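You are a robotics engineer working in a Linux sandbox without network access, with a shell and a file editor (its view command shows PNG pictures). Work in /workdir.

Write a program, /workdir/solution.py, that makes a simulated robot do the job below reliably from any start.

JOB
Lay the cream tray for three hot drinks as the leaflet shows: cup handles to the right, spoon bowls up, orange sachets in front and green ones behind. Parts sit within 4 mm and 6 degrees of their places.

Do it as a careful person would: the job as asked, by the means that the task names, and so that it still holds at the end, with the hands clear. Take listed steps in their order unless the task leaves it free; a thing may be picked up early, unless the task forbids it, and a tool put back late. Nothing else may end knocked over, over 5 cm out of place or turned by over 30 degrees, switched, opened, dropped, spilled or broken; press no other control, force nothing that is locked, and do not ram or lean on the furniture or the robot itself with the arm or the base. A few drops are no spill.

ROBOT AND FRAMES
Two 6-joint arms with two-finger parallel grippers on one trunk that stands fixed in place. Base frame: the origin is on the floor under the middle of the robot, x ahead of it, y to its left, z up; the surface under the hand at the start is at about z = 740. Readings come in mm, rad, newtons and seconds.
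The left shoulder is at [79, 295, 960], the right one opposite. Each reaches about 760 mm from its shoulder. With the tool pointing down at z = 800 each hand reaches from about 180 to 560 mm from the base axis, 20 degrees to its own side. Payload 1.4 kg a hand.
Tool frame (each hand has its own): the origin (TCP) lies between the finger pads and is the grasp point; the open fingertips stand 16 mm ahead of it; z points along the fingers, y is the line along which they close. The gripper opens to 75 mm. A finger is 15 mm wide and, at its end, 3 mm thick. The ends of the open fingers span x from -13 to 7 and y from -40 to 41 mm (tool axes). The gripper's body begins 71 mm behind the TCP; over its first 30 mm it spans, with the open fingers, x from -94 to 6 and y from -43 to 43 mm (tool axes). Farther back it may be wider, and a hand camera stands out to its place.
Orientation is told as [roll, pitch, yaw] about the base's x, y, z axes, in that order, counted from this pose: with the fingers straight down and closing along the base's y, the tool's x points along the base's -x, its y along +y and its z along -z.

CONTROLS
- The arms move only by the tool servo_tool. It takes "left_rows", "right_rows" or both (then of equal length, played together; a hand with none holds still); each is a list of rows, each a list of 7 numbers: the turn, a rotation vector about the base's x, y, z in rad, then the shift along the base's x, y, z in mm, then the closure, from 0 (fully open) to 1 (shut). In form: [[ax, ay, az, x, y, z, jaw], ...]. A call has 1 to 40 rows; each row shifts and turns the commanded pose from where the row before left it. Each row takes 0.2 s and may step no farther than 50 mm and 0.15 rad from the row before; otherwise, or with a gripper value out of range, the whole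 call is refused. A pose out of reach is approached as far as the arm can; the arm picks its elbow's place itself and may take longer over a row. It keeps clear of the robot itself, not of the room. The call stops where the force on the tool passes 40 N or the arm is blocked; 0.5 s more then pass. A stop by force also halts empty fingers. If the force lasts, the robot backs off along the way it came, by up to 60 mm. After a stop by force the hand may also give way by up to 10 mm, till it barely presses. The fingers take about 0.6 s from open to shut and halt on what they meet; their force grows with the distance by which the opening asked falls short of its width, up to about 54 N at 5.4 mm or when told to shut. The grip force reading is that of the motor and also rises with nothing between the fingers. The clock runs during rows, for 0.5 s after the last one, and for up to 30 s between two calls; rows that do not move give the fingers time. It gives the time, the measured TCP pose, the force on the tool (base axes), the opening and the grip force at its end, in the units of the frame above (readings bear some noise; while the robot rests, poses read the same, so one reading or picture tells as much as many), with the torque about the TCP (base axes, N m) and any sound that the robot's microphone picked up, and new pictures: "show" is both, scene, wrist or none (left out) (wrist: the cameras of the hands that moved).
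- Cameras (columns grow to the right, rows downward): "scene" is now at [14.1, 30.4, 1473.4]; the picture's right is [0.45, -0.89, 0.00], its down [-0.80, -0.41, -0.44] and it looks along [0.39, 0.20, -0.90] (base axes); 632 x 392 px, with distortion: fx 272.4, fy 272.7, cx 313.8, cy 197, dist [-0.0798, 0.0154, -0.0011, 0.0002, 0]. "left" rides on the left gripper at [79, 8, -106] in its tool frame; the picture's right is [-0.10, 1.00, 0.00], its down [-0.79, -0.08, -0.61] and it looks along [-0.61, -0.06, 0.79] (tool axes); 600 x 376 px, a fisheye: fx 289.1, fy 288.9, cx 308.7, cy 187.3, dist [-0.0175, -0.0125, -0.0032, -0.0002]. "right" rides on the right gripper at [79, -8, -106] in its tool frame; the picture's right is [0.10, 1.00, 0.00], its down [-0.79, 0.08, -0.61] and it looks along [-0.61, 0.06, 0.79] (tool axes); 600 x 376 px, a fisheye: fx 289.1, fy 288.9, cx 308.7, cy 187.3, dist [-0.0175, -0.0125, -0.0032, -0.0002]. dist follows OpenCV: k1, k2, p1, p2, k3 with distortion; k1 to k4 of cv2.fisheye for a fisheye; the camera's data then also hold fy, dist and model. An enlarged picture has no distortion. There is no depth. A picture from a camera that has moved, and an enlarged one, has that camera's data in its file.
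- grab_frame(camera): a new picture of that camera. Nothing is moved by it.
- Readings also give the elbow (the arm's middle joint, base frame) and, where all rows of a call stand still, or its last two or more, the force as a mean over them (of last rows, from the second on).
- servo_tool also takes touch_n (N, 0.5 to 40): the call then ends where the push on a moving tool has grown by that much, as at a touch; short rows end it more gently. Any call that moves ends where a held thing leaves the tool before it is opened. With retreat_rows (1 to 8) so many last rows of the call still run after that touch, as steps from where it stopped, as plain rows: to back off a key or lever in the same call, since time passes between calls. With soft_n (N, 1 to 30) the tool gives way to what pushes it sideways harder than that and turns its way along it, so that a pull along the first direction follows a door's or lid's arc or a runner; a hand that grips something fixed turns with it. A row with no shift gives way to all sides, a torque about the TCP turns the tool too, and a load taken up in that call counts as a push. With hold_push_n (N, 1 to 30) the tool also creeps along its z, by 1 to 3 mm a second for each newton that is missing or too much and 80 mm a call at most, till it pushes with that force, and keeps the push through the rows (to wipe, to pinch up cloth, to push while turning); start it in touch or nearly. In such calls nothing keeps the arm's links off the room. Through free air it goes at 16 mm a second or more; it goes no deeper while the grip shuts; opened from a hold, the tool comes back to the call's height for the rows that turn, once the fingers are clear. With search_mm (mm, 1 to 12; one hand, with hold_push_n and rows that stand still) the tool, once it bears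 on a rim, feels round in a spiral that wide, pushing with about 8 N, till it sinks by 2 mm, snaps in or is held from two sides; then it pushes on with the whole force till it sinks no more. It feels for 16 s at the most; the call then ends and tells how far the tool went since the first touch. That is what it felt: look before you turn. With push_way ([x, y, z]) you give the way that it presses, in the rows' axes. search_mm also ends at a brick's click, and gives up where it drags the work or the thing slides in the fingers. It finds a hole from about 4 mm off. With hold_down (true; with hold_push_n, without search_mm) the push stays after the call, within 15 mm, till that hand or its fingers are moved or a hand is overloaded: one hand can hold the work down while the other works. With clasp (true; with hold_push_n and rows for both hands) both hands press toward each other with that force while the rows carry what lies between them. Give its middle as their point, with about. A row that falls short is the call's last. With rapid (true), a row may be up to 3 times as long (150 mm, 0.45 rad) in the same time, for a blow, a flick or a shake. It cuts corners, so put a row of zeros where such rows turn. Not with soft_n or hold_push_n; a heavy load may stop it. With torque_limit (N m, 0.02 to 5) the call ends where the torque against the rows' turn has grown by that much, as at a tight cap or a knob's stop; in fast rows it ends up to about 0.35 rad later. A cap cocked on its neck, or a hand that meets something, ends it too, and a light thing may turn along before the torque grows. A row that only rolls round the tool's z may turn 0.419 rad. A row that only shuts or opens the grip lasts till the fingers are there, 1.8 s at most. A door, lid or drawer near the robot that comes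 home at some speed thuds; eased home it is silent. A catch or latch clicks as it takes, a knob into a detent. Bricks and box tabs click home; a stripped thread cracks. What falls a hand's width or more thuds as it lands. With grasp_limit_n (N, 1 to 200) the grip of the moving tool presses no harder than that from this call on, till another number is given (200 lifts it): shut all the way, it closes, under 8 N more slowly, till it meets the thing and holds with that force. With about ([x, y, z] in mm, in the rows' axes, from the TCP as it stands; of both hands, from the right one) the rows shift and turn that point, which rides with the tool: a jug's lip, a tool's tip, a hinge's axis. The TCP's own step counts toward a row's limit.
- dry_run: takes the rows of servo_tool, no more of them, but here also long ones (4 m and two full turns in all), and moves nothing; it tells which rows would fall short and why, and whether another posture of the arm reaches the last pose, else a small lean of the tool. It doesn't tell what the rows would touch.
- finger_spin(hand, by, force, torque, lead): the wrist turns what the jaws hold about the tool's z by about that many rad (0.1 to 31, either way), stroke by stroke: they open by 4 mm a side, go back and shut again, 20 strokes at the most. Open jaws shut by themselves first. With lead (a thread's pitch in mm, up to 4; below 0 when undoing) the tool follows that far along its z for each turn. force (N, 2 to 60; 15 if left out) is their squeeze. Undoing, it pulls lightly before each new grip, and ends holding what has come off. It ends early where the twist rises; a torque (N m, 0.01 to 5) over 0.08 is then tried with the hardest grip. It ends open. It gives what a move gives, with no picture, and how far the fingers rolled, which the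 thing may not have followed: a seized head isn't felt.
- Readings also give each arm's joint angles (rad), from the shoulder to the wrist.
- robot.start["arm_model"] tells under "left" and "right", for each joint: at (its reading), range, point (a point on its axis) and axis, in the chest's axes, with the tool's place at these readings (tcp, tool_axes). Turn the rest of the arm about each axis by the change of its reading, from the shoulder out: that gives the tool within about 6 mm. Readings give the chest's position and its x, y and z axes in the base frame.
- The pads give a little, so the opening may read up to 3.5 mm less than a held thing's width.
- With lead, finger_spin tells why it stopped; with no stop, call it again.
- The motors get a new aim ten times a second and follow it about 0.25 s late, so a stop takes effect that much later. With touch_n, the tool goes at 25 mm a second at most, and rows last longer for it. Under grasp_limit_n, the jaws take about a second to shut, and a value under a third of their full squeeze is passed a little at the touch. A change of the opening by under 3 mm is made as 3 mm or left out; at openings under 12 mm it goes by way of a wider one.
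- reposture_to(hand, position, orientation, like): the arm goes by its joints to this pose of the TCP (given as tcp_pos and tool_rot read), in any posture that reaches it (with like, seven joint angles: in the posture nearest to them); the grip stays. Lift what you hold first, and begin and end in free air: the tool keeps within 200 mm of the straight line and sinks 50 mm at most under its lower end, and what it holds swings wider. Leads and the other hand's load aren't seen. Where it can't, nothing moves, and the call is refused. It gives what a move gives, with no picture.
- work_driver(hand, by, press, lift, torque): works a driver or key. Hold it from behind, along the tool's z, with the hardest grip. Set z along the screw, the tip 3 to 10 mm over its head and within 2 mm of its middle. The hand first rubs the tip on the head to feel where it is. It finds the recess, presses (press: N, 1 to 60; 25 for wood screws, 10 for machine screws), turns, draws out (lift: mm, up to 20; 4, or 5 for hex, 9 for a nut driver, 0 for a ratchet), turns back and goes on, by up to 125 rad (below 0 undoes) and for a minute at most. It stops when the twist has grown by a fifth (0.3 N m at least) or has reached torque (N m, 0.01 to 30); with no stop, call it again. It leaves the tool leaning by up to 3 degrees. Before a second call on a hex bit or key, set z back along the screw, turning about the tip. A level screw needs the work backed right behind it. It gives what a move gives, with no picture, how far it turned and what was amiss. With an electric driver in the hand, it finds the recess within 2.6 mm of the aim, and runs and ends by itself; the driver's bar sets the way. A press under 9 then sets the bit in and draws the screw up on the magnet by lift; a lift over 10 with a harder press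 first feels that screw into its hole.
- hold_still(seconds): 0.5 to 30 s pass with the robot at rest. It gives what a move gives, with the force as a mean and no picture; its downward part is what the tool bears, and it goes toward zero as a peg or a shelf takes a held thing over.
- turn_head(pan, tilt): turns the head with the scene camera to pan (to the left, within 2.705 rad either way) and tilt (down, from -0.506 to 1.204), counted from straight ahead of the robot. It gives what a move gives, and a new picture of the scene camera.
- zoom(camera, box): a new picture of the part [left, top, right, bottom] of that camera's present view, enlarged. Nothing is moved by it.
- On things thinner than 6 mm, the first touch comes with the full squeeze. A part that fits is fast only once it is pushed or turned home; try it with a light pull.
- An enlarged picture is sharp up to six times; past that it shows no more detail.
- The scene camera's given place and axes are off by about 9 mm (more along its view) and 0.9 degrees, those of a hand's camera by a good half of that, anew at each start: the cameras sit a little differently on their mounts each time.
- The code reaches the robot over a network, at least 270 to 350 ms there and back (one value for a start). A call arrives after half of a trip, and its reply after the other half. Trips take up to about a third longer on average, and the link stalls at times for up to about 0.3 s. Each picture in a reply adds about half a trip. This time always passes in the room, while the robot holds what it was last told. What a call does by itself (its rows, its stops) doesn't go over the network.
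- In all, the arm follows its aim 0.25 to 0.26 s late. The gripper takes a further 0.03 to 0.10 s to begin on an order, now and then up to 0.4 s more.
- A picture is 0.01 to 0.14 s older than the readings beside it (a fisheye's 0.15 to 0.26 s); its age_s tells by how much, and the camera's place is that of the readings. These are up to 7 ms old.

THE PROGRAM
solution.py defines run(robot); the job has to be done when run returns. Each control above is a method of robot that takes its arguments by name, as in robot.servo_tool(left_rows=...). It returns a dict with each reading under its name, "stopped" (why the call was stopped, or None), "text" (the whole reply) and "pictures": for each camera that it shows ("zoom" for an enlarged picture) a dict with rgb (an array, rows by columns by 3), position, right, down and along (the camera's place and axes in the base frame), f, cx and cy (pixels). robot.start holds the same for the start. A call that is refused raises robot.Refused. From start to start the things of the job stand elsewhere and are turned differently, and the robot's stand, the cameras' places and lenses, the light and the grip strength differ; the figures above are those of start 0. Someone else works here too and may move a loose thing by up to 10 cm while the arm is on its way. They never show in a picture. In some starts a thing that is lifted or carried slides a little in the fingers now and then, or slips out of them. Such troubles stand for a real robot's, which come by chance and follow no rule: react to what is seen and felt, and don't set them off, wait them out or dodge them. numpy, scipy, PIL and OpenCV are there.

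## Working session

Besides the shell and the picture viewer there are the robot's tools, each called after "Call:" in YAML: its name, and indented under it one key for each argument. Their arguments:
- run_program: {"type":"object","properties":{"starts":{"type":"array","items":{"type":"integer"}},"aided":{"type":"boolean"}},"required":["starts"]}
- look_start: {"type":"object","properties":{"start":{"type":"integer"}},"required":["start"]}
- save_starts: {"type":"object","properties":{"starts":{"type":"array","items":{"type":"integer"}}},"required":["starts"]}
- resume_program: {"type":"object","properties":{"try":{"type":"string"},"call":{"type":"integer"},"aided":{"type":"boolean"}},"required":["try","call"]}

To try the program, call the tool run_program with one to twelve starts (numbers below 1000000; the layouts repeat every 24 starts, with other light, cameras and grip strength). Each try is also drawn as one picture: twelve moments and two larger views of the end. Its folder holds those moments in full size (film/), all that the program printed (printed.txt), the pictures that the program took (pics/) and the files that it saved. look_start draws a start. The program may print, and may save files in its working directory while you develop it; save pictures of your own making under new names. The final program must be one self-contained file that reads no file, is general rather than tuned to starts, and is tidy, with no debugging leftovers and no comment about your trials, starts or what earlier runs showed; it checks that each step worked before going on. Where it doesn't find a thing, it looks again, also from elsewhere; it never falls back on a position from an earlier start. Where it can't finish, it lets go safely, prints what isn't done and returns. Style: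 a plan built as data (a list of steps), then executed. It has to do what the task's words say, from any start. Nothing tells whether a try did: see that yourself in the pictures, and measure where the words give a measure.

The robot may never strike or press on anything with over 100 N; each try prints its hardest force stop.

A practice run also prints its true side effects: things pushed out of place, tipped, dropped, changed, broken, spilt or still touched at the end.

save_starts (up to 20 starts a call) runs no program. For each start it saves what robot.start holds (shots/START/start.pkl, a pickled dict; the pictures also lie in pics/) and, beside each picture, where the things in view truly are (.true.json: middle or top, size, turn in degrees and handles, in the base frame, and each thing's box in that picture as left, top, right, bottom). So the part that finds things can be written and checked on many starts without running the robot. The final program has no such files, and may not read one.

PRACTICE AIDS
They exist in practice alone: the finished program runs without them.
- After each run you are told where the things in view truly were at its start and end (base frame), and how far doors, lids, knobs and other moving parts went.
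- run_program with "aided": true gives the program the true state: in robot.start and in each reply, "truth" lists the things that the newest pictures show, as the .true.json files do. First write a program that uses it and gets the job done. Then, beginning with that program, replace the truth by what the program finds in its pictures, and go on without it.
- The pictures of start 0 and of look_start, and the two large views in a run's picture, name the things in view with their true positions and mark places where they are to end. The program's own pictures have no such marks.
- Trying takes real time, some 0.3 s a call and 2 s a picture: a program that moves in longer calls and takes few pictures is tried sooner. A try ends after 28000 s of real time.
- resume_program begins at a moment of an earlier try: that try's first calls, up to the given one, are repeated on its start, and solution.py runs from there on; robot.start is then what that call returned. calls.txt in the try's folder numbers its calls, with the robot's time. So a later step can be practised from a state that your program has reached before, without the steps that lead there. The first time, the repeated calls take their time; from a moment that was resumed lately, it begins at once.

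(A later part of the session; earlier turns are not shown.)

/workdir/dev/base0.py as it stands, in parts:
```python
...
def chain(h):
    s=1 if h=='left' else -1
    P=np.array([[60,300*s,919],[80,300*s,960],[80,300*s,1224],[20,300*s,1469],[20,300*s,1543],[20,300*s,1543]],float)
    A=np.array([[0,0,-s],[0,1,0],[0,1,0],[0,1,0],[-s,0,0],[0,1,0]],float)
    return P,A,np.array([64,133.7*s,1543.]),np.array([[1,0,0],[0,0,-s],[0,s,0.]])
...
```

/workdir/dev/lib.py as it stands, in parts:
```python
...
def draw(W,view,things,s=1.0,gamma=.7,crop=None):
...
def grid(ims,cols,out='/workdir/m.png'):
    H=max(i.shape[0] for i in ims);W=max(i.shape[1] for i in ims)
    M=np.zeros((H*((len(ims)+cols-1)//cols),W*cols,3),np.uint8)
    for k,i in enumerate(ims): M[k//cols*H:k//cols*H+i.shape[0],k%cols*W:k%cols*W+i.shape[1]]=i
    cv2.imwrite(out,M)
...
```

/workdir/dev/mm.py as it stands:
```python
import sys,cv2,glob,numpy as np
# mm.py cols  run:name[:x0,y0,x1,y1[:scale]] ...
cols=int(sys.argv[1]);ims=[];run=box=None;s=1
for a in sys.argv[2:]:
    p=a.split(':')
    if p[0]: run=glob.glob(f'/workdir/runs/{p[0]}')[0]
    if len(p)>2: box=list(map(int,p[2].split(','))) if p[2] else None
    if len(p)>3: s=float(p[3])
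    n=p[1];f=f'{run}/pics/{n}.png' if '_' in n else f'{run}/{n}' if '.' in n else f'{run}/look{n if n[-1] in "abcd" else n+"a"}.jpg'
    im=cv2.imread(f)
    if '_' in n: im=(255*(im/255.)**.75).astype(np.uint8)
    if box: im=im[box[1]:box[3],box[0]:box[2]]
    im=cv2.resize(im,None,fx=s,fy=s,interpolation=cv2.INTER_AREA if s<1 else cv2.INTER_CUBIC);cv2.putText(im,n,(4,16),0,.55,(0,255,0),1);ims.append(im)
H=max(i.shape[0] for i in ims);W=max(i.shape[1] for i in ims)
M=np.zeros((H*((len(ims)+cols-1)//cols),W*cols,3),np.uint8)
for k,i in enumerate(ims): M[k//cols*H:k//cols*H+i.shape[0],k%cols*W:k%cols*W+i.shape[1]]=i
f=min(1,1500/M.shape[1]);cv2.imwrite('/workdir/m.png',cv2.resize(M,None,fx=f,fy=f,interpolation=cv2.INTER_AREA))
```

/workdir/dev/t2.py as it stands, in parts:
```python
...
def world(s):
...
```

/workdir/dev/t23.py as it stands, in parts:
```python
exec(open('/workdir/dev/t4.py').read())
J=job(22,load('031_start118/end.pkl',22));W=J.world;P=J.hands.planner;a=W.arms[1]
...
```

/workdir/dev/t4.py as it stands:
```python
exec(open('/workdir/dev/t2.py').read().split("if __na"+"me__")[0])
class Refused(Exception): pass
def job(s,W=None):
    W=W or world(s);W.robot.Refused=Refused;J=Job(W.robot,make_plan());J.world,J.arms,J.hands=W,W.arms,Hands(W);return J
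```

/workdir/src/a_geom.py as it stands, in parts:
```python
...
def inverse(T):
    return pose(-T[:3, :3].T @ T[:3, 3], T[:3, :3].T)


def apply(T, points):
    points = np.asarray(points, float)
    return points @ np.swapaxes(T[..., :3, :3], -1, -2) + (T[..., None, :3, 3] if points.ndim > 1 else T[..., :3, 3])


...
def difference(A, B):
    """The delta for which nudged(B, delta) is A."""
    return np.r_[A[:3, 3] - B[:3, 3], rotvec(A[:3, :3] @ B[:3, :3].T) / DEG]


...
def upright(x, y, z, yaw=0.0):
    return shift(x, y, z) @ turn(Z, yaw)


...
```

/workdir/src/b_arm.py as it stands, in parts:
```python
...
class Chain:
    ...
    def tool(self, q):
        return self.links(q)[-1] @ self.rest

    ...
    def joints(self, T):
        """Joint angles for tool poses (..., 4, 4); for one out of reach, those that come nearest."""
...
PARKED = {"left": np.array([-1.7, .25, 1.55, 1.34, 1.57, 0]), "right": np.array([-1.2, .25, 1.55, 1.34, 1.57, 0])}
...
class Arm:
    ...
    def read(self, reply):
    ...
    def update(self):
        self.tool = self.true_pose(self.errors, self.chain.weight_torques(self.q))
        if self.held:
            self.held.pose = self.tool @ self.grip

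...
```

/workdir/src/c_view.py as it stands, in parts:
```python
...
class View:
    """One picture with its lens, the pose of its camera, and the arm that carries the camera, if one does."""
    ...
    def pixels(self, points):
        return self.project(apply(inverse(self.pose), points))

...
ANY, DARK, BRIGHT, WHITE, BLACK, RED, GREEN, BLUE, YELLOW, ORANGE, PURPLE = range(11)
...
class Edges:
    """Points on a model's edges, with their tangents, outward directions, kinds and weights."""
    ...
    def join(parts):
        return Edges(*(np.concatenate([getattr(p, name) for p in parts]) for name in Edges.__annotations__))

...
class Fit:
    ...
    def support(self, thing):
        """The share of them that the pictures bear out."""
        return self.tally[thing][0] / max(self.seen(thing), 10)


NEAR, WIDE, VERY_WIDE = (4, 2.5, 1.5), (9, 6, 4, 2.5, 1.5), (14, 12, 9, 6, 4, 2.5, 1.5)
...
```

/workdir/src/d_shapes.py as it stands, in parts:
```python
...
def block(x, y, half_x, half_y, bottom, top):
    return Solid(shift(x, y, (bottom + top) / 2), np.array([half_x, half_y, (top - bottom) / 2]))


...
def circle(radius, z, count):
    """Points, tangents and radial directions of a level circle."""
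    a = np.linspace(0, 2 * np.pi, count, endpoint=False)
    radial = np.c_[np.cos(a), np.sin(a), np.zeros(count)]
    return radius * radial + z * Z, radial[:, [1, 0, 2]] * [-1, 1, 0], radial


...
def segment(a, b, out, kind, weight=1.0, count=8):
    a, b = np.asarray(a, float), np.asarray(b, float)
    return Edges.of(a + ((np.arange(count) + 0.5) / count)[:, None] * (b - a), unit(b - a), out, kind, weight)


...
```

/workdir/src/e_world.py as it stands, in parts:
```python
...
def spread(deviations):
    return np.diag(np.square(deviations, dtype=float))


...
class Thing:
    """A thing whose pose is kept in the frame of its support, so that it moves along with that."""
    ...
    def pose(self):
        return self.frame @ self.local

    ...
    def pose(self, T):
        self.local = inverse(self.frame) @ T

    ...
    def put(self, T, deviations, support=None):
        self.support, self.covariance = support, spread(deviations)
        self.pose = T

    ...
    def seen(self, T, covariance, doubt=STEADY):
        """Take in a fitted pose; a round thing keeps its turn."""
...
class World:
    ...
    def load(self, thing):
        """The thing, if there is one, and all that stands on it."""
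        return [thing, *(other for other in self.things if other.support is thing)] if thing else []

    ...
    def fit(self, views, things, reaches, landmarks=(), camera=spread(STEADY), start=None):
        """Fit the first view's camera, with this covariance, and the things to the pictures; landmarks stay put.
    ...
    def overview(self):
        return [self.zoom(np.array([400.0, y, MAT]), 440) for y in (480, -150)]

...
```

View /workdir/runs/032_start103/film.png

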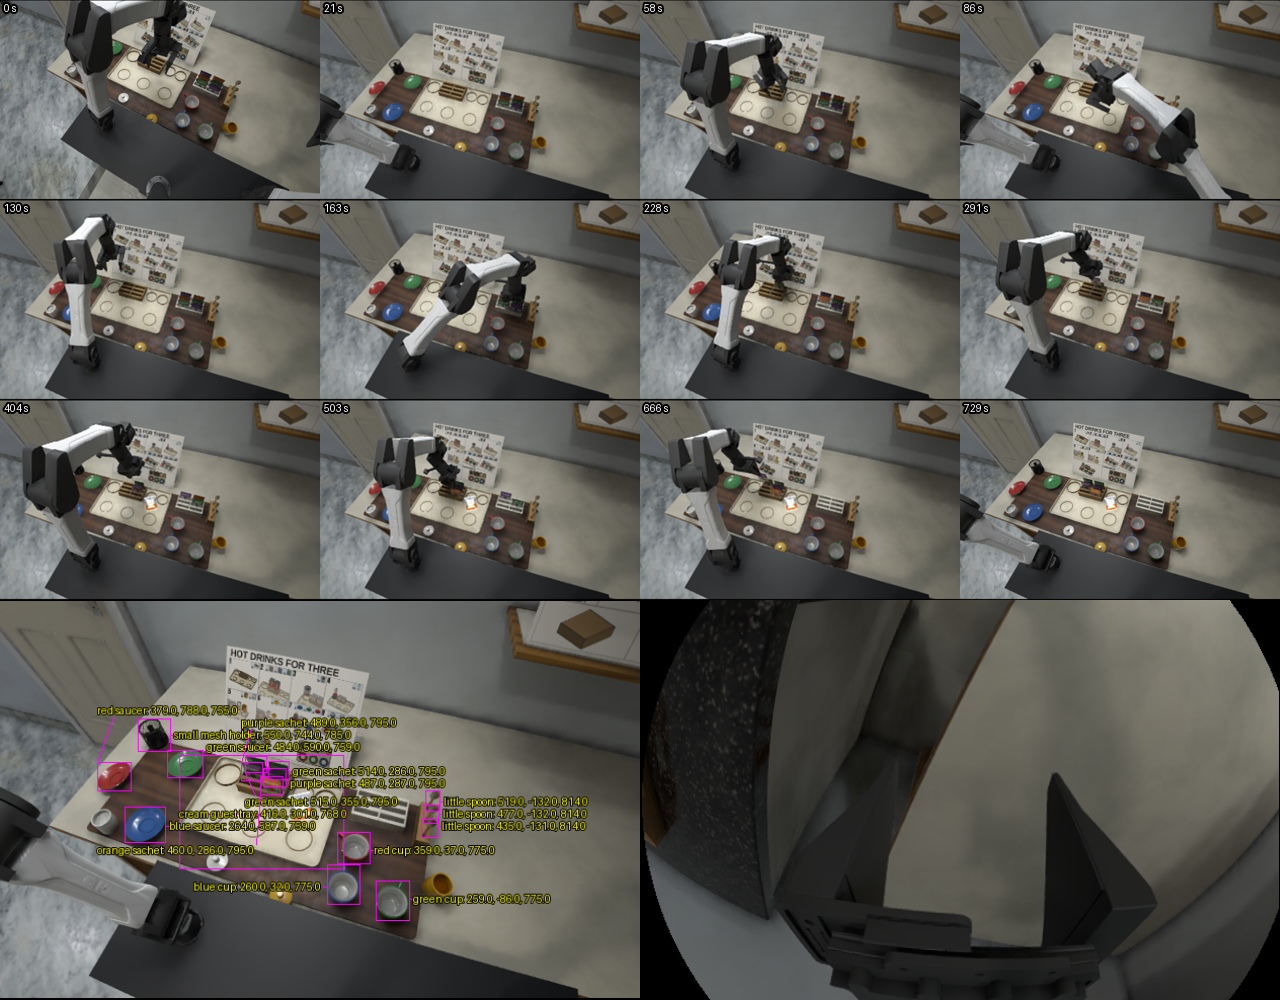

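```bash
cd /workdir; sed -n 1,24p runs/032_start127/log.txt | cut -c1-200; grep -n -A40 "===== yellow lid 1" runs/032_start104/log.txt | cut -c1-220; grep -n "yellow lid" runs/032_start127/log.txt | cut -c1-160 | head -40
```

```text
fingers [ 3.5  3.4  1.7  0.0  0.0 -0.0] 1 0.91
L001! c29 cam[-4.4 1.6 7.8 -3.4 3.1 3.9] tray 0.98/574
fingers [ 0.0 -0.0  0.0 -0.0 -0.0 -0.0] 1 0.88
L002 c31 cam[0.1 1.0 -1.4 -0.1 0.1 -0.1] tray 0.98/503
fingers [ 0.0 -0.0  0.0  0.0 -0.0 -0.0] 1 0.95
L003 c33 cam[-0.2 0.4 -0.6 0.1 0.3 0.1] tray 0.98/567
fingers [ 0.0 -0.1  0.0 -0.0 -0.0 -0.0] 1 0.93
L004 c35 cam[0.3 0.4 -0.1 0.1 -0.1 0.1] tray 0.98/565
fingers [ 0.0 -0.0 -0.0 -0.0 -0.0 -0.0] 1 0.9
L005 c37 cam[0.4 0.0 -0.3 0.1 -0.1 0.0] tray 0.96/532
fingers [ 0.0 -0.0  0.0 -0.0 -0.0 -0.0] 1 0.91
L006 c39 cam[-0.2 -0.5 0.1 -0.1 -0.0 -0.0] tray 0.95/507
fingers [-6.4  6.0  1.5 -0.1  0.0  0.0] 1 0.92
L007 c42 cam[-10.4 2.9 1.4 -0.6 0.6 -1.0] tray 0.96/541
fingers [-0.0 -0.1 -0.0 -0.0  0.0 -0.0] 1 0.9
L008 c44 cam[0.6 0.6 0.6 0.1 -0.0 -0.1] tray 0.94/503
fingers [-0.0 -0.1 -0.0 -0.0  0.0 -0.0] 1 0.93
L009 c46 cam[0.3 -0.6 0.3 -0.1 -0.1 -0.1] tray 0.95/519
doubts
  sought at yellow lid [341.1 305.0 753.6] 0.19
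FOUND yellow lid False [    0.0     0.0 -3000.0] 0.0 [402.8 304.6 749.0]
===== green sachet 1 call 62 clock 134.9 cpu 36
route green sachet 1.1 left True False
L010 c66 cam[-1.6 0.1 -1.6 0.3 0.2 -0.1] gsac 0.98/51 [-0.0 -0.1 -0.0 -0.0 0.0 0.1] bbox 0.99/172 [0.2 0.0 -0.4 -0.0 -0.0 0.0] tray 0.99/151
482:===== yellow lid 1 call 1223 clock 2222.2 cpu 164
483-route yellow lid 3.9 left True False
484-L194 c1226 cam[0.0 -0.4 -0.3 -0.1 0.0 -0.1] ylid 1.00/15 [-0.1 0.2 1.1 0.5 -1.2 -0.3] tray 0.92/200
485-L195! c1228 cam[-0.1 0.2 -0.0 -0.0 0.0 0.1] ylid 0.00/0 [0.0 0.0 -0.0 -0.0 -0.0 -0.0] tray 0.90/158
486-  approach [ 1.9 -0.7  0.0  0.4 -0.5  0.2]
487-L196! c1234 cam[-0.1 0.2 -0.1 -0.1 0.0 0.0] ylid 0.00/0 [0.0 0.0 -0.0 -0.0 -0.0 -0.0] tray 0.91/153
488-  at [ 2.8  0.3 -2.3  0.6 -3.1 -1.7] [ 2.0 -0.9 15.1]
489-  width 20.9
490-TROUBLE Trouble('the left hand did not get the yellow lid') call 1239 carry_out:2362 pick:2016 take:2002
491-  SOUND 1244 heard: thud, thud
492-doubts ylid 0.00/14 wjar 0.40/5
493-===== yellow lid 2 call 1246 clock 2269.6 cpu 166
494-route yellow lid 4.6 right True False
495-L197! c1250 cam[0.3 -0.1 -0.1 -0.0 -0.0 -0.1] ylid 0.00/10 [-0.0 -0.0 0.0 0.0 0.0 0.0] tray 0.93/149
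496-TROUBLE Trouble('the yellow lid is not where it should be') call 1250 carry_out:2362 pick:2014 approach:1986 watch:1975
497-doubts ylid 0.00/14 wjar 0.40/5
498-===== yellow lid 3 call 1263 clock 2301.8 cpu 167
499-route yellow lid 7.4 left True False
500-L198! c1266 cam[0.1 0.1 -0.1 -0.1 0.0 -0.0] ylid 0.00/9 [0.0 -0.0 0.0 0.0 -0.0 -0.0] tray 0.90/197
501-L199! c1268 cam[-0.0 0.0 -0.1 -0.0 0.0 0.0] ylid 0.00/0 [-0.0 -0.0 0.0 0.0 0.0 0.0] tray 0.89/161
502-  approach [ 0.2 -1.5 -1.9 -0.2  0.1  0.1]
503-L200! c1274 cam[-0.1 0.1 -0.1 -0.0 -0.0 0.0] ylid 0.00/0 [0.0 0.0 -0.0 -0.0 -0.0 -0.0] tray 0.91/154
504-  at [ 0.0  0.1  0.9 -0.3 -0.0 -0.5] [-0.7 -0.4  0.9]
505-  width 0.0
506-TROUBLE Trouble('the left hand did not get the yellow lid') call 1275 carry_out:2362 pick:2016 take:2002
507-doubts ylid 0.00/14 wjar 0.40/5
508-===== yellow lid 4 call 1283 clock 2341.9 cpu 169
509-route yellow lid 7.6 right True False
510-L201! c1286 cam[0.1 0.0 0.0 -0.0 -0.0 -0.0] ylid 0.00/10 [-0.0 -0.0 0.0 0.0 0.0 0.0] tray 0.96/146
511-TROUBLE Trouble('the yellow lid is not where it should be') call 1286 carry_out:2362 pick:2014 approach:1986 watch:1975
512-doubts ylid 0.00/14 wjar 0.40/5
513-===== yellow lid 5 call 1300 clock 2374.1 cpu 170
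514-route yellow lid 10.4 left True False
515-L202! c1303 cam[0.2 -0.1 -0.2 -0.1 -0.0 -0.1] ylid 0.00/14 [0.0 0.0 0.0 0.0 -0.0 -0.0] tray 0.90/202
516-TROUBLE Trouble('the yellow lid is not where it should be') call 1303 carry_out:2362 pick:2014 approach:1986 watch:1975
517-doubts ylid 0.00/14 wjar 0.40/5
518-===== yellow lid 6 call 1316 clock 2406.1 cpu 172
519-route yellow lid 10.6 right True False
520-L203! c1319 cam[0.3 -0.2 -0.2 -0.1 0.0 -0.1] ylid 0.00/10 [-0.0 -0.0 0.0 0.0 0.0 0.0] tray 0.94/147
521-TROUBLE Trouble('the yellow lid is not where it should be') call 1319 carry_out:2362 pick:2014 approach:1986 watch:1975
522-doubts ylid 0.00/14 wjar 0.40/5
20:  sought at yellow lid [341.1 305.0 753.6] 0.19
21:FOUND yellow lid False [    0.0     0.0 -3000.0] 0.0 [402.8 304.6 749.0]
44:MOVED yellow lid 0.09
45:sighting yellow lid [385.3 574.2 746.0] 0 0.19
46:sighting yellow lid [477.3 398.2 744.0] 0 0.08
47:sighting yellow lid [509.3 530.2 744.0] 0 0.24
48:sighting yellow lid [188.0 168.0 746.0] 0 0.32
49:sighting yellow lid [ 332.0 -200.0  744.0] 0 0.3
50:sighting yellow lid [192.0 172.0 744.0] 0 0.32
51:FOUND yellow lid False [    0.0     0.0 -3000.0] 0.0 [501.3 522.2 747.0]
53:sighting yellow lid [385.3 574.2 746.0] 0 0.19
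54:sighting yellow lid [477.3 398.2 744.0] 0 0.08
55:sighting yellow lid [509.3 530.2 744.0] 0 0.24
56:sighting yellow lid [188.0 168.0 746.0] 0 0.32
57:sighting yellow lid [ 332.0 -200.0  744.0] 0 0.31
58:sighting yellow lid [192.0 172.0 744.0] 0 0.32
59:FOUND yellow lid False [    0.0     0.0 -3000.0] 0.0 [501.3 522.2 747.0]
60:sighting yellow lid [514.0 530.0 746.0] 0 0.25
61:sighting yellow lid [382.0 534.0 746.0] 0 0.07
62:sighting yellow lid [390.0 586.0 746.0] 0 0.11
63:sighting yellow lid [514.0 530.0 744.0] 0 0.23
64:sighting yellow lid [382.0 534.0 744.0] 0 0.05
65:sighting yellow lid [238.0 518.0 746.0] 0 0.22
66:sighting yellow lid [222.0 430.0 746.0] 0 0.0
67:sighting yellow lid [510.0 518.0 746.0] 0 0.44
68:sighting yellow lid [514.0 510.0 744.0] 0 0.21
69:sighting yellow lid [250.0 738.0 746.0] 0 0.27
70:sighting yellow lid [506.0 702.0 746.0] 0 0.42
71:sighting yellow lid [250.0 682.0 746.0] 0 0.15
72:sighting yellow lid [510.0 694.0 744.0] 0 0.38
73:sighting yellow lid [254.0 738.0 744.0] 0 0.27
74:sighting yellow lid [430.0 534.0 744.0] 0 0.14
75:sighting yellow lid [250.0 686.0 744.0] 0 0.18
76:sighting yellow lid [410.0 -22.0 746.0] 0 0.14
77:sighting yellow lid [514.0  98.0 746.0] 0 0.25
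78:sighting yellow lid [510.0  66.0 744.0] 0 0.32
79:sighting yellow lid [406.0 -22.0 744.0] 0 0.12
80:sighting yellow lid [186.0 170.0 746.0] 0 0.89
456:===== yellow lid 1 call 1050 clock 1939.5 cpu 180
457:sighting yellow lid [186.0 170.0 746.0] 0 0.89
```

```bash
cd /workdir; python3 dev/mm.py 2 032_start104:194a 032_start104:194b 032_start104:196a 032_start104:197a; python3 - <<'E'
import pickle,numpy as np
np.set_printoptions(precision=1,suppress=True)
for r in ('032_start104/survey','032_start128/survey','032_start127/end','031_start104/survey'):
    D=pickle.load(open(f'/workdir/runs/{r}.pkl','rb'))
    for n,sh,c,T,C in D['things']:
        if 'lid' in n or 'tray' in n: print(r,n,T[:3,3],T[:3,2],np.sqrt(np.diag(C)))
E
```

```text
032_start104/survey tray [406.  155.7 749. ] [0. 0. 1.] [0.5 0.5 0.2 0.  0.  0.3]
032_start104/survey yellow lid [191.   51.2 743.9] [ 0.  -0.2  1. ] [2.8 2.7 4.5 7.3 7.9 8.3]
032_start104/survey white lid [206.3 197.4 746. ] [0. 0. 1.] [2.8 2.7 4.3 0.6 0.7 8.3]
032_start128/survey tray [406.8 154.8 749. ] [0. 0. 1.] [0.5 0.5 0.2 0.  0.  0.3]
032_start128/survey yellow lid [190.7  50.3 745.8] [0. 0. 1.] [2.8 2.7 4.5 2.4 2.4 8.3]
032_start128/survey white lid [207.1 197.4 746. ] [0. 0. 1.] [2.8 2.7 4.3 0.6 0.7 8.3]
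032_start127/end tray [402.9 304.9 749. ] [0. 0. 1.] [0.5 0.5 0.2 0.  0.  0.3]
032_start127/end yellow lid [184.3 167.7 747.4] [0. 0. 1.] [2.6 2.8 3.9 0.8 1.1 8.3]
032_start127/end white lid [476.2 211.8 797.2] [0. 0. 1.] [0.5 0.5 0.4 0.2 0.2 8. ]
031_start104/survey tray [406.  155.7 749. ] [0. 0. 1.] [0.5 0.5 0.2 0.  0.  0.3]
031_start104/survey yellow lid [191.   51.2 743.9] [ 0.  -0.2  1. ] [2.8 2.7 4.5 7.3 7.9 8.3]
031_start104/survey white lid [206.2 197.4 746. ] [0. 0. 1.] [2.8 2.7 4.3 0.6 0.7 8.3]
```

View /workdir/m.png

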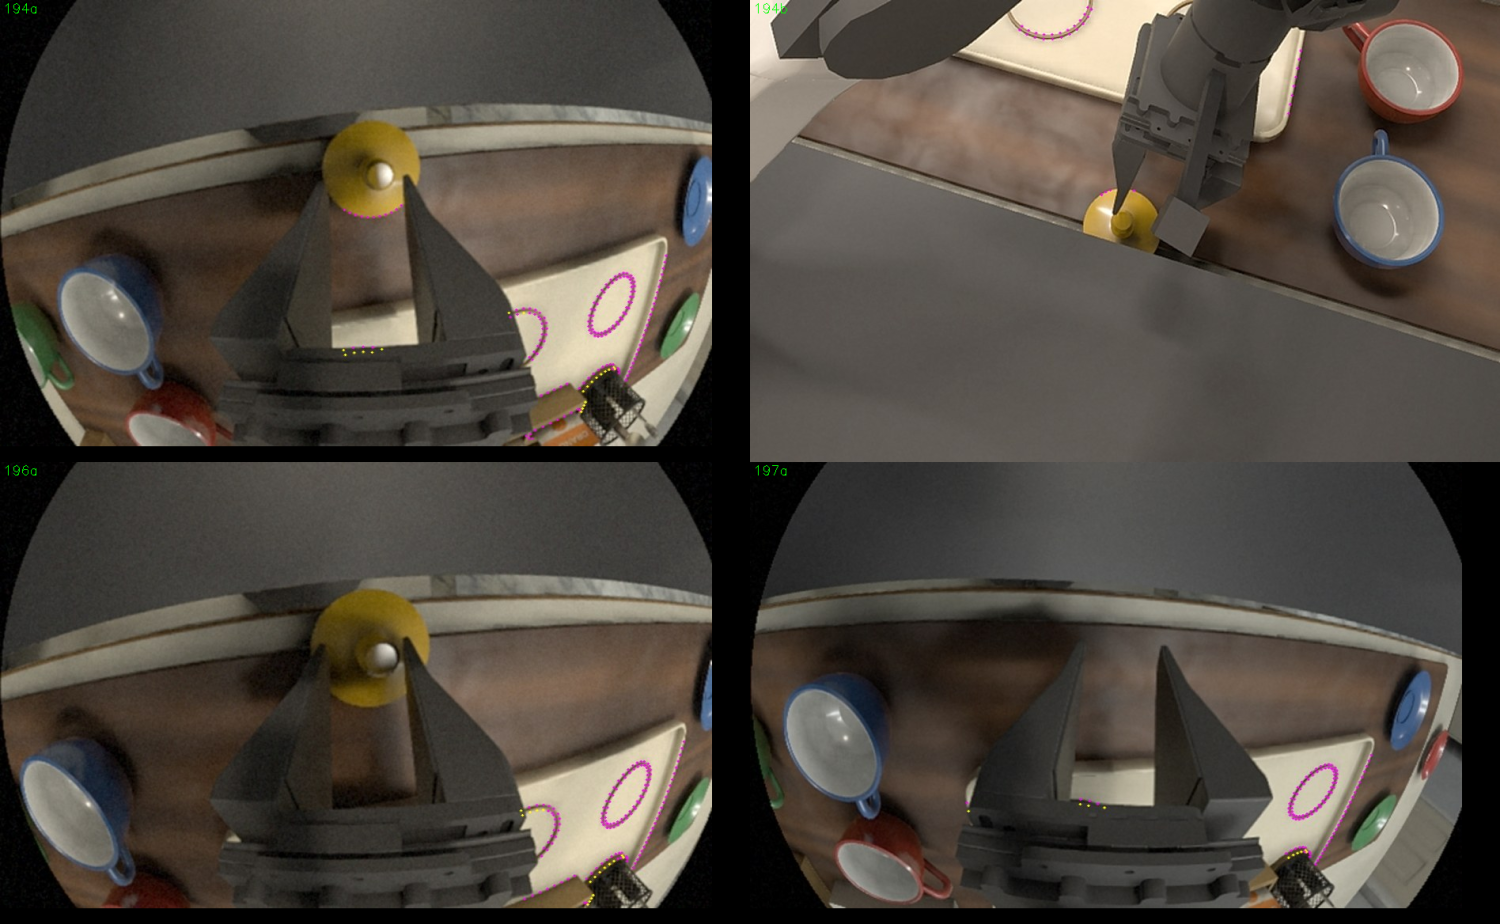

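```bash
cd /workdir; cat dev/fake.py; sed -n 120,260p src/c_view.py
```

```text
# offline stand-in for the scene camera: zooms are resampled from survey tiles
def survey_path(s):
    for d in sorted(glob.glob(f'/workdir/runs/*_start{s}/log.pkl'),reverse=True):
        if os.path.basename(os.path.dirname(d))[:3] in SURVEY_RUNS: return d
SURVEY_RUNS=('010','011','012')
class FakeScene:
    def __init__(self,s):
        self.L=pickle.load(open(survey_path(s),'rb'));self.scene=View(self.L['scene']);self.tiles=[View(t) for t in self.L['tiles']]
        self.start=dict(self.L['reply'],pictures={'scene':self.L['scene']});self.truth=self.L['truth'];self.n=0
    def render(self,f,cx,cy,w,h):
        v,u=np.mgrid[:h,:w];P=np.stack([(u+.5-cx)/f,(v+.5-cy)/f,np.ones((h,w))],-1)*100
        out=self.scene.sample(self.scene.project(P))
        for t in self.tiles:
            uv=t.project(P);ok=t.shows(uv,1)
            if ok.any():
                im=t.rgb if f>.7*t.focal[0] else cv2.GaussianBlur(t.rgb,(0,0),.4*t.focal[0]/f)
                out[ok]=t.sample(uv[ok],im)
        return dict(self.L['tiles'][0],rgb=out.astype(np.uint8),f=f,cx=cx,cy=cy)
    def zoom(self,camera,box):
        self.n+=1
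        d=self.scene.rays(np.array([[box[0],box[1]],[box[2],box[3]],[box[0],box[3]],[box[2],box[1]]])-.5);p=d[:,:2]/d[:,2:]
        lo,hi=p.min(0),p.max(0);f=632/(hi-lo).max();w,h=np.round((hi-lo)*f).astype(int)
        return dict(self.start,pictures={'zoom':self.render(f,-lo[0]*f,-lo[1]*f,w,h)})
    def grab_frame(self,camera): return self.start
    def turn_head(self,pan,tilt): return self.start
    def __len__(self):
        return len(self.at)

    def __getitem__(self, chosen):
        return Edges(*(getattr(self, name)[chosen] for name in Edges.__annotations__))

    def thinned(self, count):
        return self[np.linspace(0, len(self) - 1, min(count, len(self))).astype(int)]

    def moved(self, T):
        R = T[:3, :3].T
        return Edges(apply(T, self.at), self.along @ R, self.out @ R, self.kind, self.weight)


def edge_pixels(view, edges):
    """Pixels and outward unit normals of edges given in the base frame."""
    uv = view.pixels(edges.at)
    tangent = unit(view.pixels(edges.at + 0.3 * edges.along) - uv)
    normal = tangent[:, ::-1] * [1, -1]
    side = ((view.pixels(edges.at + 0.3 * edges.out) - uv) * normal).sum(1)
    return uv, normal * np.where(side < 0, -1, 1)[:, None]


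def edge_strength(inner, outer, kind):
    """How well the colours (edges, samples, 3) on the two sides suit each kind of edge; 0.1 is a plain one."""
    light_in, light_out = inner.sum(-1) + 30, outer.sum(-1) + 30
    hue, kind = HUES[kind][:, None], kind[:, None]
    tint = (inner * hue).sum(-1) / light_in - (outer * hue).sum(-1) / light_out
    rise = (light_out - light_in) / (light_in + light_out)
    change = np.abs(outer - inner).sum(-1) / (light_in + light_out)
    return np.select([(kind == ANY) | (kind == WHITE), (kind == DARK) | (kind == BLACK), kind == BRIGHT],
                     [change, rise, -rise], tint + 0.2 * change)


def find_edges(view, uv, normal, kind, reach):
    """Offset along each normal of the likeliest edge within reach (pixels), and its strength."""
    step = 0.5
    count = int(np.ceil(reach / step)) + 3
    offsets = np.arange(-count, count + 1) * step
    line = uv[:, None] + offsets[:, None] * normal[:, None]
    across = normal[:, None, ::-1] * [1, -1]
    profile = sum(view.sample(line + s * across) for s in (-1.5, -.5, .5, 1.5)) / 4
    strength = edge_strength(profile[:, :-4], profile[:, 4:], kind)
    slope = np.linalg.norm(profile[:, 4:] - profile[:, :-4], axis=-1)
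    offsets = offsets[2:-2]
    peak = (slope[:, 1:-1] >= slope[:, :-2]) & (slope[:, 1:-1] > slope[:, 2:])
    merit = np.sqrt(np.maximum(strength[:, 1:-1], 0)) * peak * np.exp(-0.5 * (offsets[1:-1] / reach) ** 2)
    best = merit.argmax(1) + 1
    rows = np.arange(len(uv))
    a, b, c = slope[rows, best - 1], slope[rows, best], slope[rows, best + 1]
    fine = np.clip(0.5 * (a - c) / np.minimum(a - 2 * b + c, -1e-6), -.5, .5)
    return offsets[best] + fine * step, np.where(merit.max(1) > 0, strength[rows, best], 0)


def edge_merit(view, uv, normal, kind, blur):
    """How well edges would suit the picture at the pixels (edges, trials, 2): a change across and none along."""
    merit = np.zeros(uv.shape[:2])
    for k in np.unique(kind):
        g, n = view.sample(uv[kind == k], view.gradient(k, blur)), normal[kind == k, None]
        across = g[..., 0] * n[..., 0] + g[..., 1] * n[..., 1]
        along = g[..., 0] * n[..., 1] - g[..., 1] * n[..., 0]
        merit[kind == k] = (np.abs(across) if k in (ANY, WHITE) else across) - 0.8 * np.abs(along)
    return merit


def best_shift(view, edges, reach):
    """The shift in the picture, within reach (pixels), that brings the edges best onto the picture's."""
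    if len(edges) < 8:
        return np.zeros(2)
    edges = edges.thinned(200)
    uv, normal = edge_pixels(view, edges)
    axis = np.arange(-reach, reach + 0.1, 1.5)
    shifts = np.stack(np.meshgrid(axis, axis), -1).reshape(-1, 2)
    at = uv[:, None] + shifts
    merit = edges.weight @ (edge_merit(view, at, normal, edges.kind, 1.2) * view.shows(at, 0))
    return shifts[(merit * (1 - 0.15 * (shifts ** 2).sum(1) / reach ** 2)).argmax()]


@dataclass(eq=False)
class Fit:
    x: np.ndarray
    covariance: np.ndarray
    tally: dict

    def seen(self, thing):
        """How many edge points of the thing should be in view."""
        return self.tally[thing][1]

    def support(self, thing):
        """The share of them that the pictures bear out."""
        return self.tally[thing][0] / max(self.seen(thing), 10)


NEAR, WIDE, VERY_WIDE = (4, 2.5, 1.5), (9, 6, 4, 2.5, 1.5), (14, 12, 9, 6, 4, 2.5, 1.5)


def fit_edges(pairs, outline, assume, prior, reaches, start=None):
    """Find the parameters for which the things' outlines lie on the edges in the views.

    `pairs` are (view, thing); `outline(view, thing)` gives the visible edges in the thing's frame; `assume(x)` sets
    the poses of views and things for parameters x, whose prior has zero mean and this covariance.
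    """
    stiffness = np.linalg.inv(prior)
    x = np.zeros(len(prior)) if start is None else np.array(start, float)
    for reach in reaches:
        probes = []
        for step in 0.01 * np.eye(len(x)):
            assume(x + step)
            probes.append([inverse(view.pose) @ thing.pose for view, thing in pairs])
        assume(x)
        rows, gaps, weights, owners = [np.zeros((0, len(x)))], [[]], [[]], [[]]
        for i, (view, thing) in enumerate(pairs):
            edges = outline(view, thing)
            if len(edges):
                uv, normal = edge_pixels(view, edges.moved(thing.pose))
                gap, strength = find_edges(view, uv, normal, edges.kind, reach)
                moved = view.project(apply(np.array([probe[i] for probe in probes]), edges.at))
                rows.append(((moved - uv) * normal).sum(-1).T / 0.01)
                gaps.append(gap)
                weights.append(edges.weight * np.clip((strength - 0.012) / 0.05, 0, 1))
                owners.append(np.full(len(edges), i))
        J, gap, weight, owner = np.vstack(rows), *map(np.concatenate, (gaps, weights, owners))
        dx = np.zeros(len(x))
        for scale in reach * np.array([1, .7, .5, .35, .35]):
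            w = weight / (1 + ((gap - J @ dx) / scale) ** 2) ** 2 / (1.0 + 0.25 * reach) ** 2
            information = J.T @ (J * w[:, None]) + stiffness
            dx = np.linalg.solve(information, J.T @ (w * gap) - stiffness @ x)
        x = x + dx
    assume(x)
    good = (np.abs(gap - J @ dx) < 1.2) & (weight > 0.12)
    tally = {thing: np.zeros(2) for _, thing in pairs}
    for i, (_, thing) in enumerate(pairs):
        tally[thing] += good[owner == i].sum(), (owner == i).sum()
    return Fit(x, np.linalg.inv(information), tally)
```

```bash
cd /workdir; cat > dev/t24.py <<'E'
exec(open('/workdir/dev/t4.py').read())
class Plate(Furniture):
    solids=[block(0,0,172,432,800,863)]
    def body(self,eye,colour):
        return Edges.join([segment((172,-420,863),(172,420,863),X,ANY,1,80), segment((0,432,863),(165,432,863),Y,ANY,1,20), segment((0,-432,863),(165,-432,863),-Y,ANY,1,20)])
PL=Plate();import __main__
ims=[]
for s in range(24):
    W=world(s);p=Thing('plate',PL);p.put(np.eye(4),(10,10,.01,.01,.01,1.2))
    W.solids=lambda but=():[]
    for a in W.arms: a.q=PARKED[a.name];a.reading=a.chain.tool(a.q);a.update()
    vs=W.overview()
    f=W.fit(vs,[p],VERY_WIDE+NEAR)
    print(s,f.x[6:],round(f.support(p),2),f.seen(p),'true frame',difference(inverse(W.TT)@p.pose,np.eye(4)))
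    if s in(7,8): ims+=[draw(W,v,[p],1.1) for v in vs]
grid(ims,2)
E
python3 dev/t24.py
```

```text
0 [-10.38  -9.66  -0.     0.    -0.     0.38] 0.73 102.0 true frame [ 1.57 -1.92  0.    0.    0.   -0.03]
1 [-2.16  0.1  -0.   -0.   -0.    2.27] 0.18 100.0 true frame [ 0.12 -9.7   0.   -0.    0.    3.28]
2 [-11.96  -7.7   -0.     0.    -0.     0.08] 0.57 101.0 true frame [ 0.6  -1.41 -0.    0.   -0.   -0.14]
3 [-1.09  1.87  0.   -0.   -0.   -1.  ] 0.51 103.0 true frame [-3.44  0.7  -0.   -0.   -0.   -0.95]
4 [15.26 -0.27  0.    0.    0.   -0.18] 0.97 105.0 true frame [23.66 -1.29  0.    0.    0.   -0.05]
5 [-2.55 -0.04 -0.   -0.   -0.    0.73] 0.35 103.0 true frame [20.49 11.69 -0.    0.   -0.    0.24]
6 [-8.77  6.64  0.   -0.   -0.   -0.49] 0.51 101.0 true frame [-0.46  1.8  -0.   -0.   -0.   -1.43]
7 [ 3.24  3.61 -0.   -0.    0.   -0.54] 0.77 104.0 true frame [-9.87  2.77  0.   -0.    0.   -0.87]
8 [-11.12  -5.74  -0.     0.    -0.    -0.29] 0.73 101.0 true frame [-8.14  0.53 -0.    0.   -0.   -0.58]
9 [-2.27 -0.71 -0.    0.   -0.   -0.4 ] 0.99 102.0 true frame [-9.67 -1.57 -0.    0.   -0.   -0.02]
10 [10.56  5.97  0.   -0.    0.   -2.39] 0.25 106.0 true frame [12.58  4.82  0.   -0.    0.   -3.07]
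11 [-6.33 -4.53 -0.    0.   -0.   -0.03] 0.7 101.0 true frame [ 4.13 -1.58  0.   -0.    0.    0.05]
12 [-6.46 -6.14 -0.    0.   -0.   -0.16] 0.94 97.0 true frame [-9.46 -1.52  0.    0.    0.   -0.  ]
13 [-5.25  5.05  0.   -0.   -0.    0.28] 0.96 102.0 true frame [-9.48 -1.57  0.   -0.   -0.   -0.04]
14 [18.5  -3.69  0.    0.    0.    0.1 ] 0.96 105.0 true frame [22.86 -1.47 -0.   -0.   -0.    0.02]
15 [-5.66 -6.86 -0.    0.   -0.   -0.11] 0.46 99.0 true frame [-1.71  1.52 -0.   -0.   -0.   -1.23]
16 [-0.96  9.38  0.   -0.   -0.   -1.86] 0.5 103.0 true frame [-3.17  2.37  0.   -0.   -0.   -1.32]
17 [-8.02 -3.35 -0.    0.   -0.    0.32] 0.69 101.0 true frame [ 4.19 -1.77 -0.    0.    0.    0.  ]
18 [ 1.39 -7.12 -0.    0.    0.    0.44] 0.8 103.0 true frame [ 2.77 -1.55 -0.   -0.   -0.    0.01]
19 [10.83 10.4   0.   -0.    0.   -1.98] 0.33 105.0 true frame [15.63  2.47  0.   -0.    0.   -2.83]
20 [-1.81  3.55  0.   -0.   -0.   -0.7 ] 0.38 102.0 true frame [ 0.61  2.3   0.    0.    0.   -1.61]
21 [-3.65  3.91  0.   -0.   -0.   -0.82] 0.47 100.0 true frame [-1.03  1.51 -0.    0.   -0.   -1.29]
22 [-2.37 11.01  0.   -0.   -0.   -1.13] 0.98 103.0 true frame [-8.75 -2.99  0.   -0.    0.    0.16]
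23 [  5.72 -13.59  -0.     0.     0.     0.1 ] 0.98 101.0 true frame [24.47 -0.87 -0.01  0.   -0.   -0.04]
```

View /workdir/m.png

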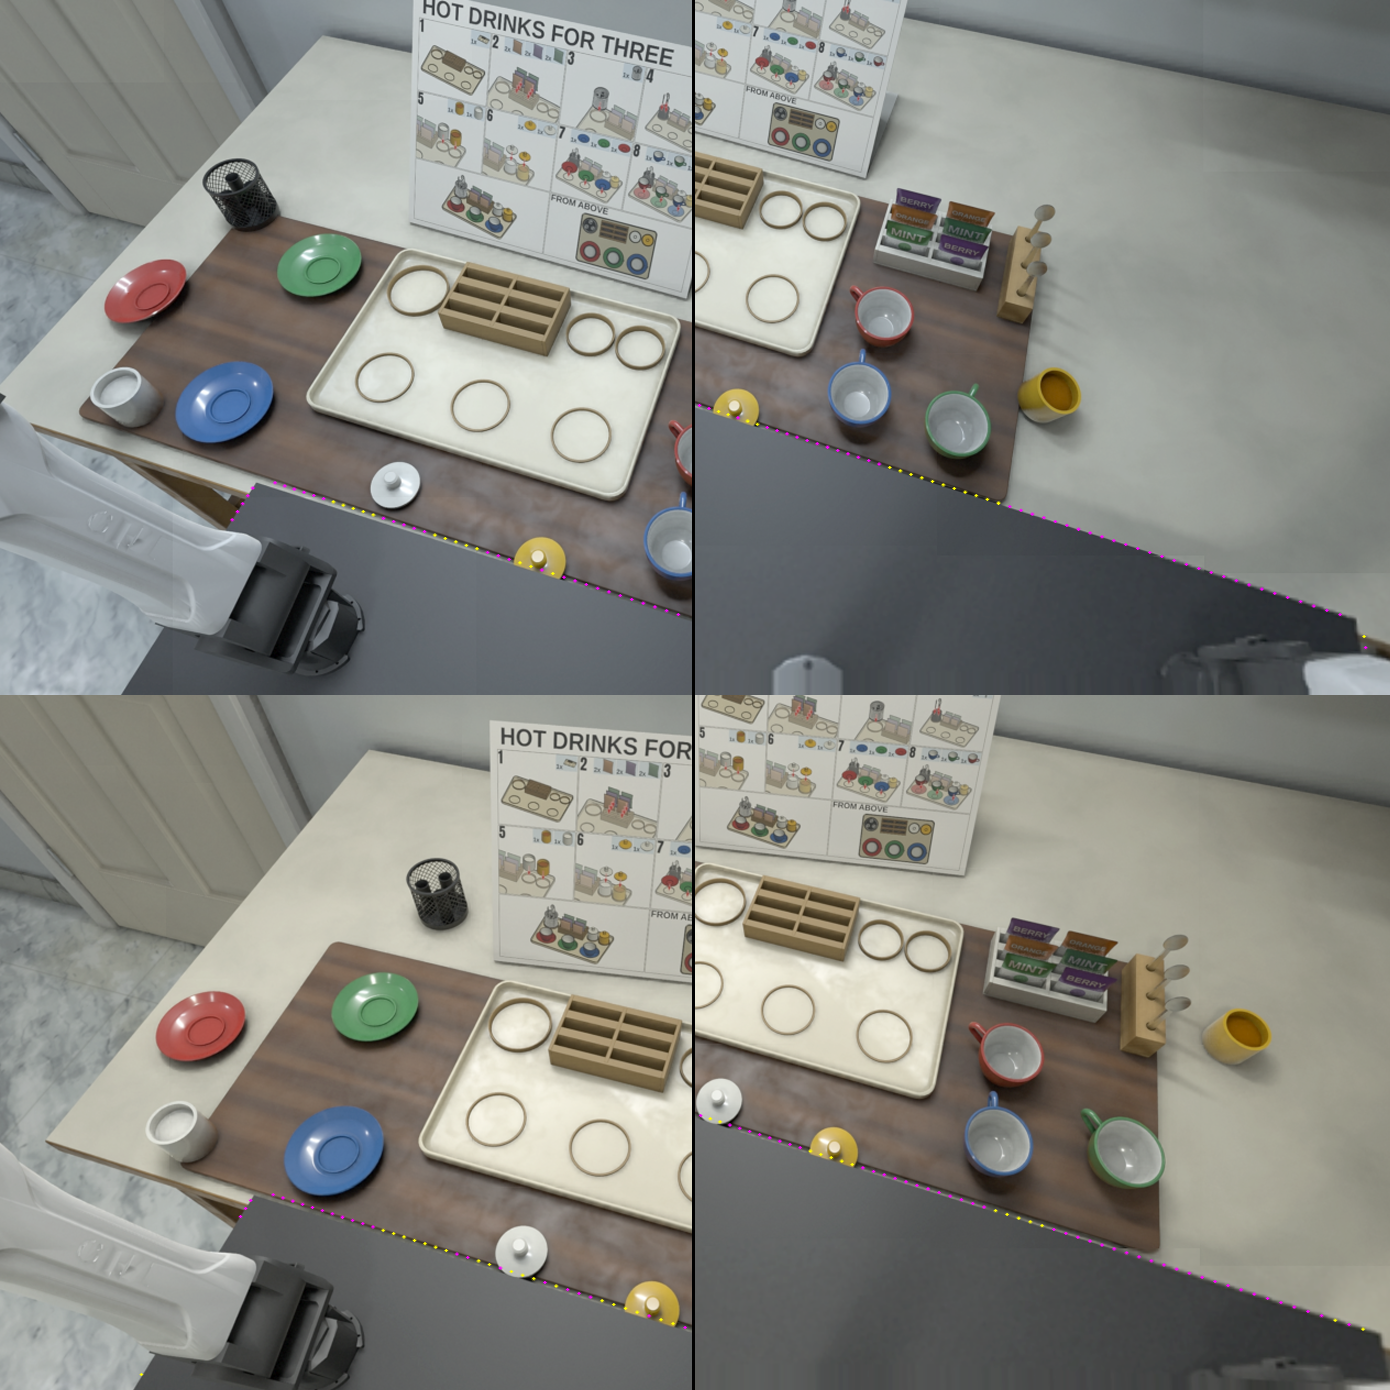

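```bash
cd /workdir; sed -n 1222,1228p runs/032_start104/calls.txt | cut -c1-150; ls runs/032_start104/pics | awk -F_ '$1>=1224 && $1<=1236'; cat > dev/t25.py <<'E'
exec(open('/workdir/dev/t4.py').read())
W=load('032_start104/end.pkl',8);a=W.arms[0]
TT=W.tray.pose@inverse(upright(412,152,749,0))
for f in sys.argv[1:]:
    d=pic(f'/workdir/runs/032_start104/pics/{f}.png');v=View(d)
    # read camera -> tool reading -> believed camera
    a.reading=v.pose@inverse(a.drawn_mount);a.q=a.chain.joints(a.reading);a.update();v.pose=a.tool@a.mount;v.arm=a;a.width=32
    fit=W.fit([v],[],WIDE,landmarks=[W.tray],camera=spread((2,2,2,.4,.4,.4)));print(fit.x,fit.support(W.tray))
    C=inverse(TT)@v.pose;print(C[:3,3])
    im=(255*(v.rgb[...,::-1]/255)**.6).astype(np.uint8).copy();im=cv2.resize(im,None,fx=2,fy=2)
    for z,c in ((800,(0,0,255)),(820,(0,255,0)),(840,(255,0,0)),(863,(0,255,255))):
        x=14+(162.5-14)*(1473-z)/(1473-863)
        for u in v.pixels(apply(TT,[(x,y,z) for y in range(-200,300,10)])): cv2.circle(im,tuple(((u+.5)*2).astype(int)),2,c,-1)
    cv2.imwrite('/workdir/m.png',im)
E
```

```text
1222 2223.1 s zoom
1223 2223.6 s zoom
1224 2231.0 s servo_tool
1225 2231.3 s zoom
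1226 2232.5 s servo_tool
1227 2234.5 s servo_tool
1228 2235.5 s servo_tool
1225_zoom.json
1225_zoom.png
1226_right.json
1226_right.png
1234_right.json
1234_right.png
```

```bash
cd /workdir; ls runs/032_start104/pics | grep png | awk -F_ '$1>=1200' | sort -n | tr '\n' ' ' | cut -c1-1200; cat runs/032_start104/pics/1226_right.json
```

```text
1201_right.png 1207_right.png 1216_right.png 1219_zoom.png 1220_right.png 1225_zoom.png 1226_right.png 1234_right.png 1241_zoom.png 1242_right.png 1244_zoom.png 1245_zoom.png 1246_zoom.png 1249_zoom.png 1250_left.png 1252_left.png 1258_left.png 1264_left.png 1267_zoom.png 1268_left.png 1273_zoom.png 1274_left.png 1280_left.png 1287_zoom.png 1288_left.png 1292_zoom.png 1293_zoom.png 1294_zoom.png 1296_zoom.png 1297_left.png 1299_left.png 1305_left.png 1316_zoom.png 1317_zoom.png 1320_zoom.png 1321_right.png 1333_zoom.png 1334_zoom.png 1336_zoom.png 1337_left.png 1339_left.png 1345_left.png 1354_zoom.png 1355_zoom.png 1357_zoom.png 1358_right.png 1371_zoom.png 1372_zoom.png 1374_zoom.png 1375_left.png 1387_zoom.png 1388_zoom.png 1390_zoom.png 1391_right.png 1404_zoom.png 1405_zoom.png 1407_zoom.png 1408_left.png 1410_left.png 1416_left.png 1424_zoom.png 1425_zoom.png 1427_zoom.png 1428_right.png 1441_zoom.png 1442_zoom.png 1444_zoom.png 1445_left.png 1458_zoom.png 1459_zoom.png 
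{"position": [443.5, 45.1, 938.9], "right": [0.9196, 0.3916, -0.0295], "down": [0.3625, -0.8175, 0.4476], "along": [0.1511, -0.4224, -0.8938], "f": 289.1, "cx": 308.7, "cy": 187.3, "fy": 288.9, "dist": [-0.0175, -0.0125, -0.0032, -0.0002], "model": "fisheye", "age_s": 0.183}
```

```bash
cd /workdir; python3 dev/t25.py 1250_left
```

```text
[ 0.41  0.65 -0.31  0.06  0.03  0.02] 0.8837209302325582
[157.14 206.73 937.67]
```

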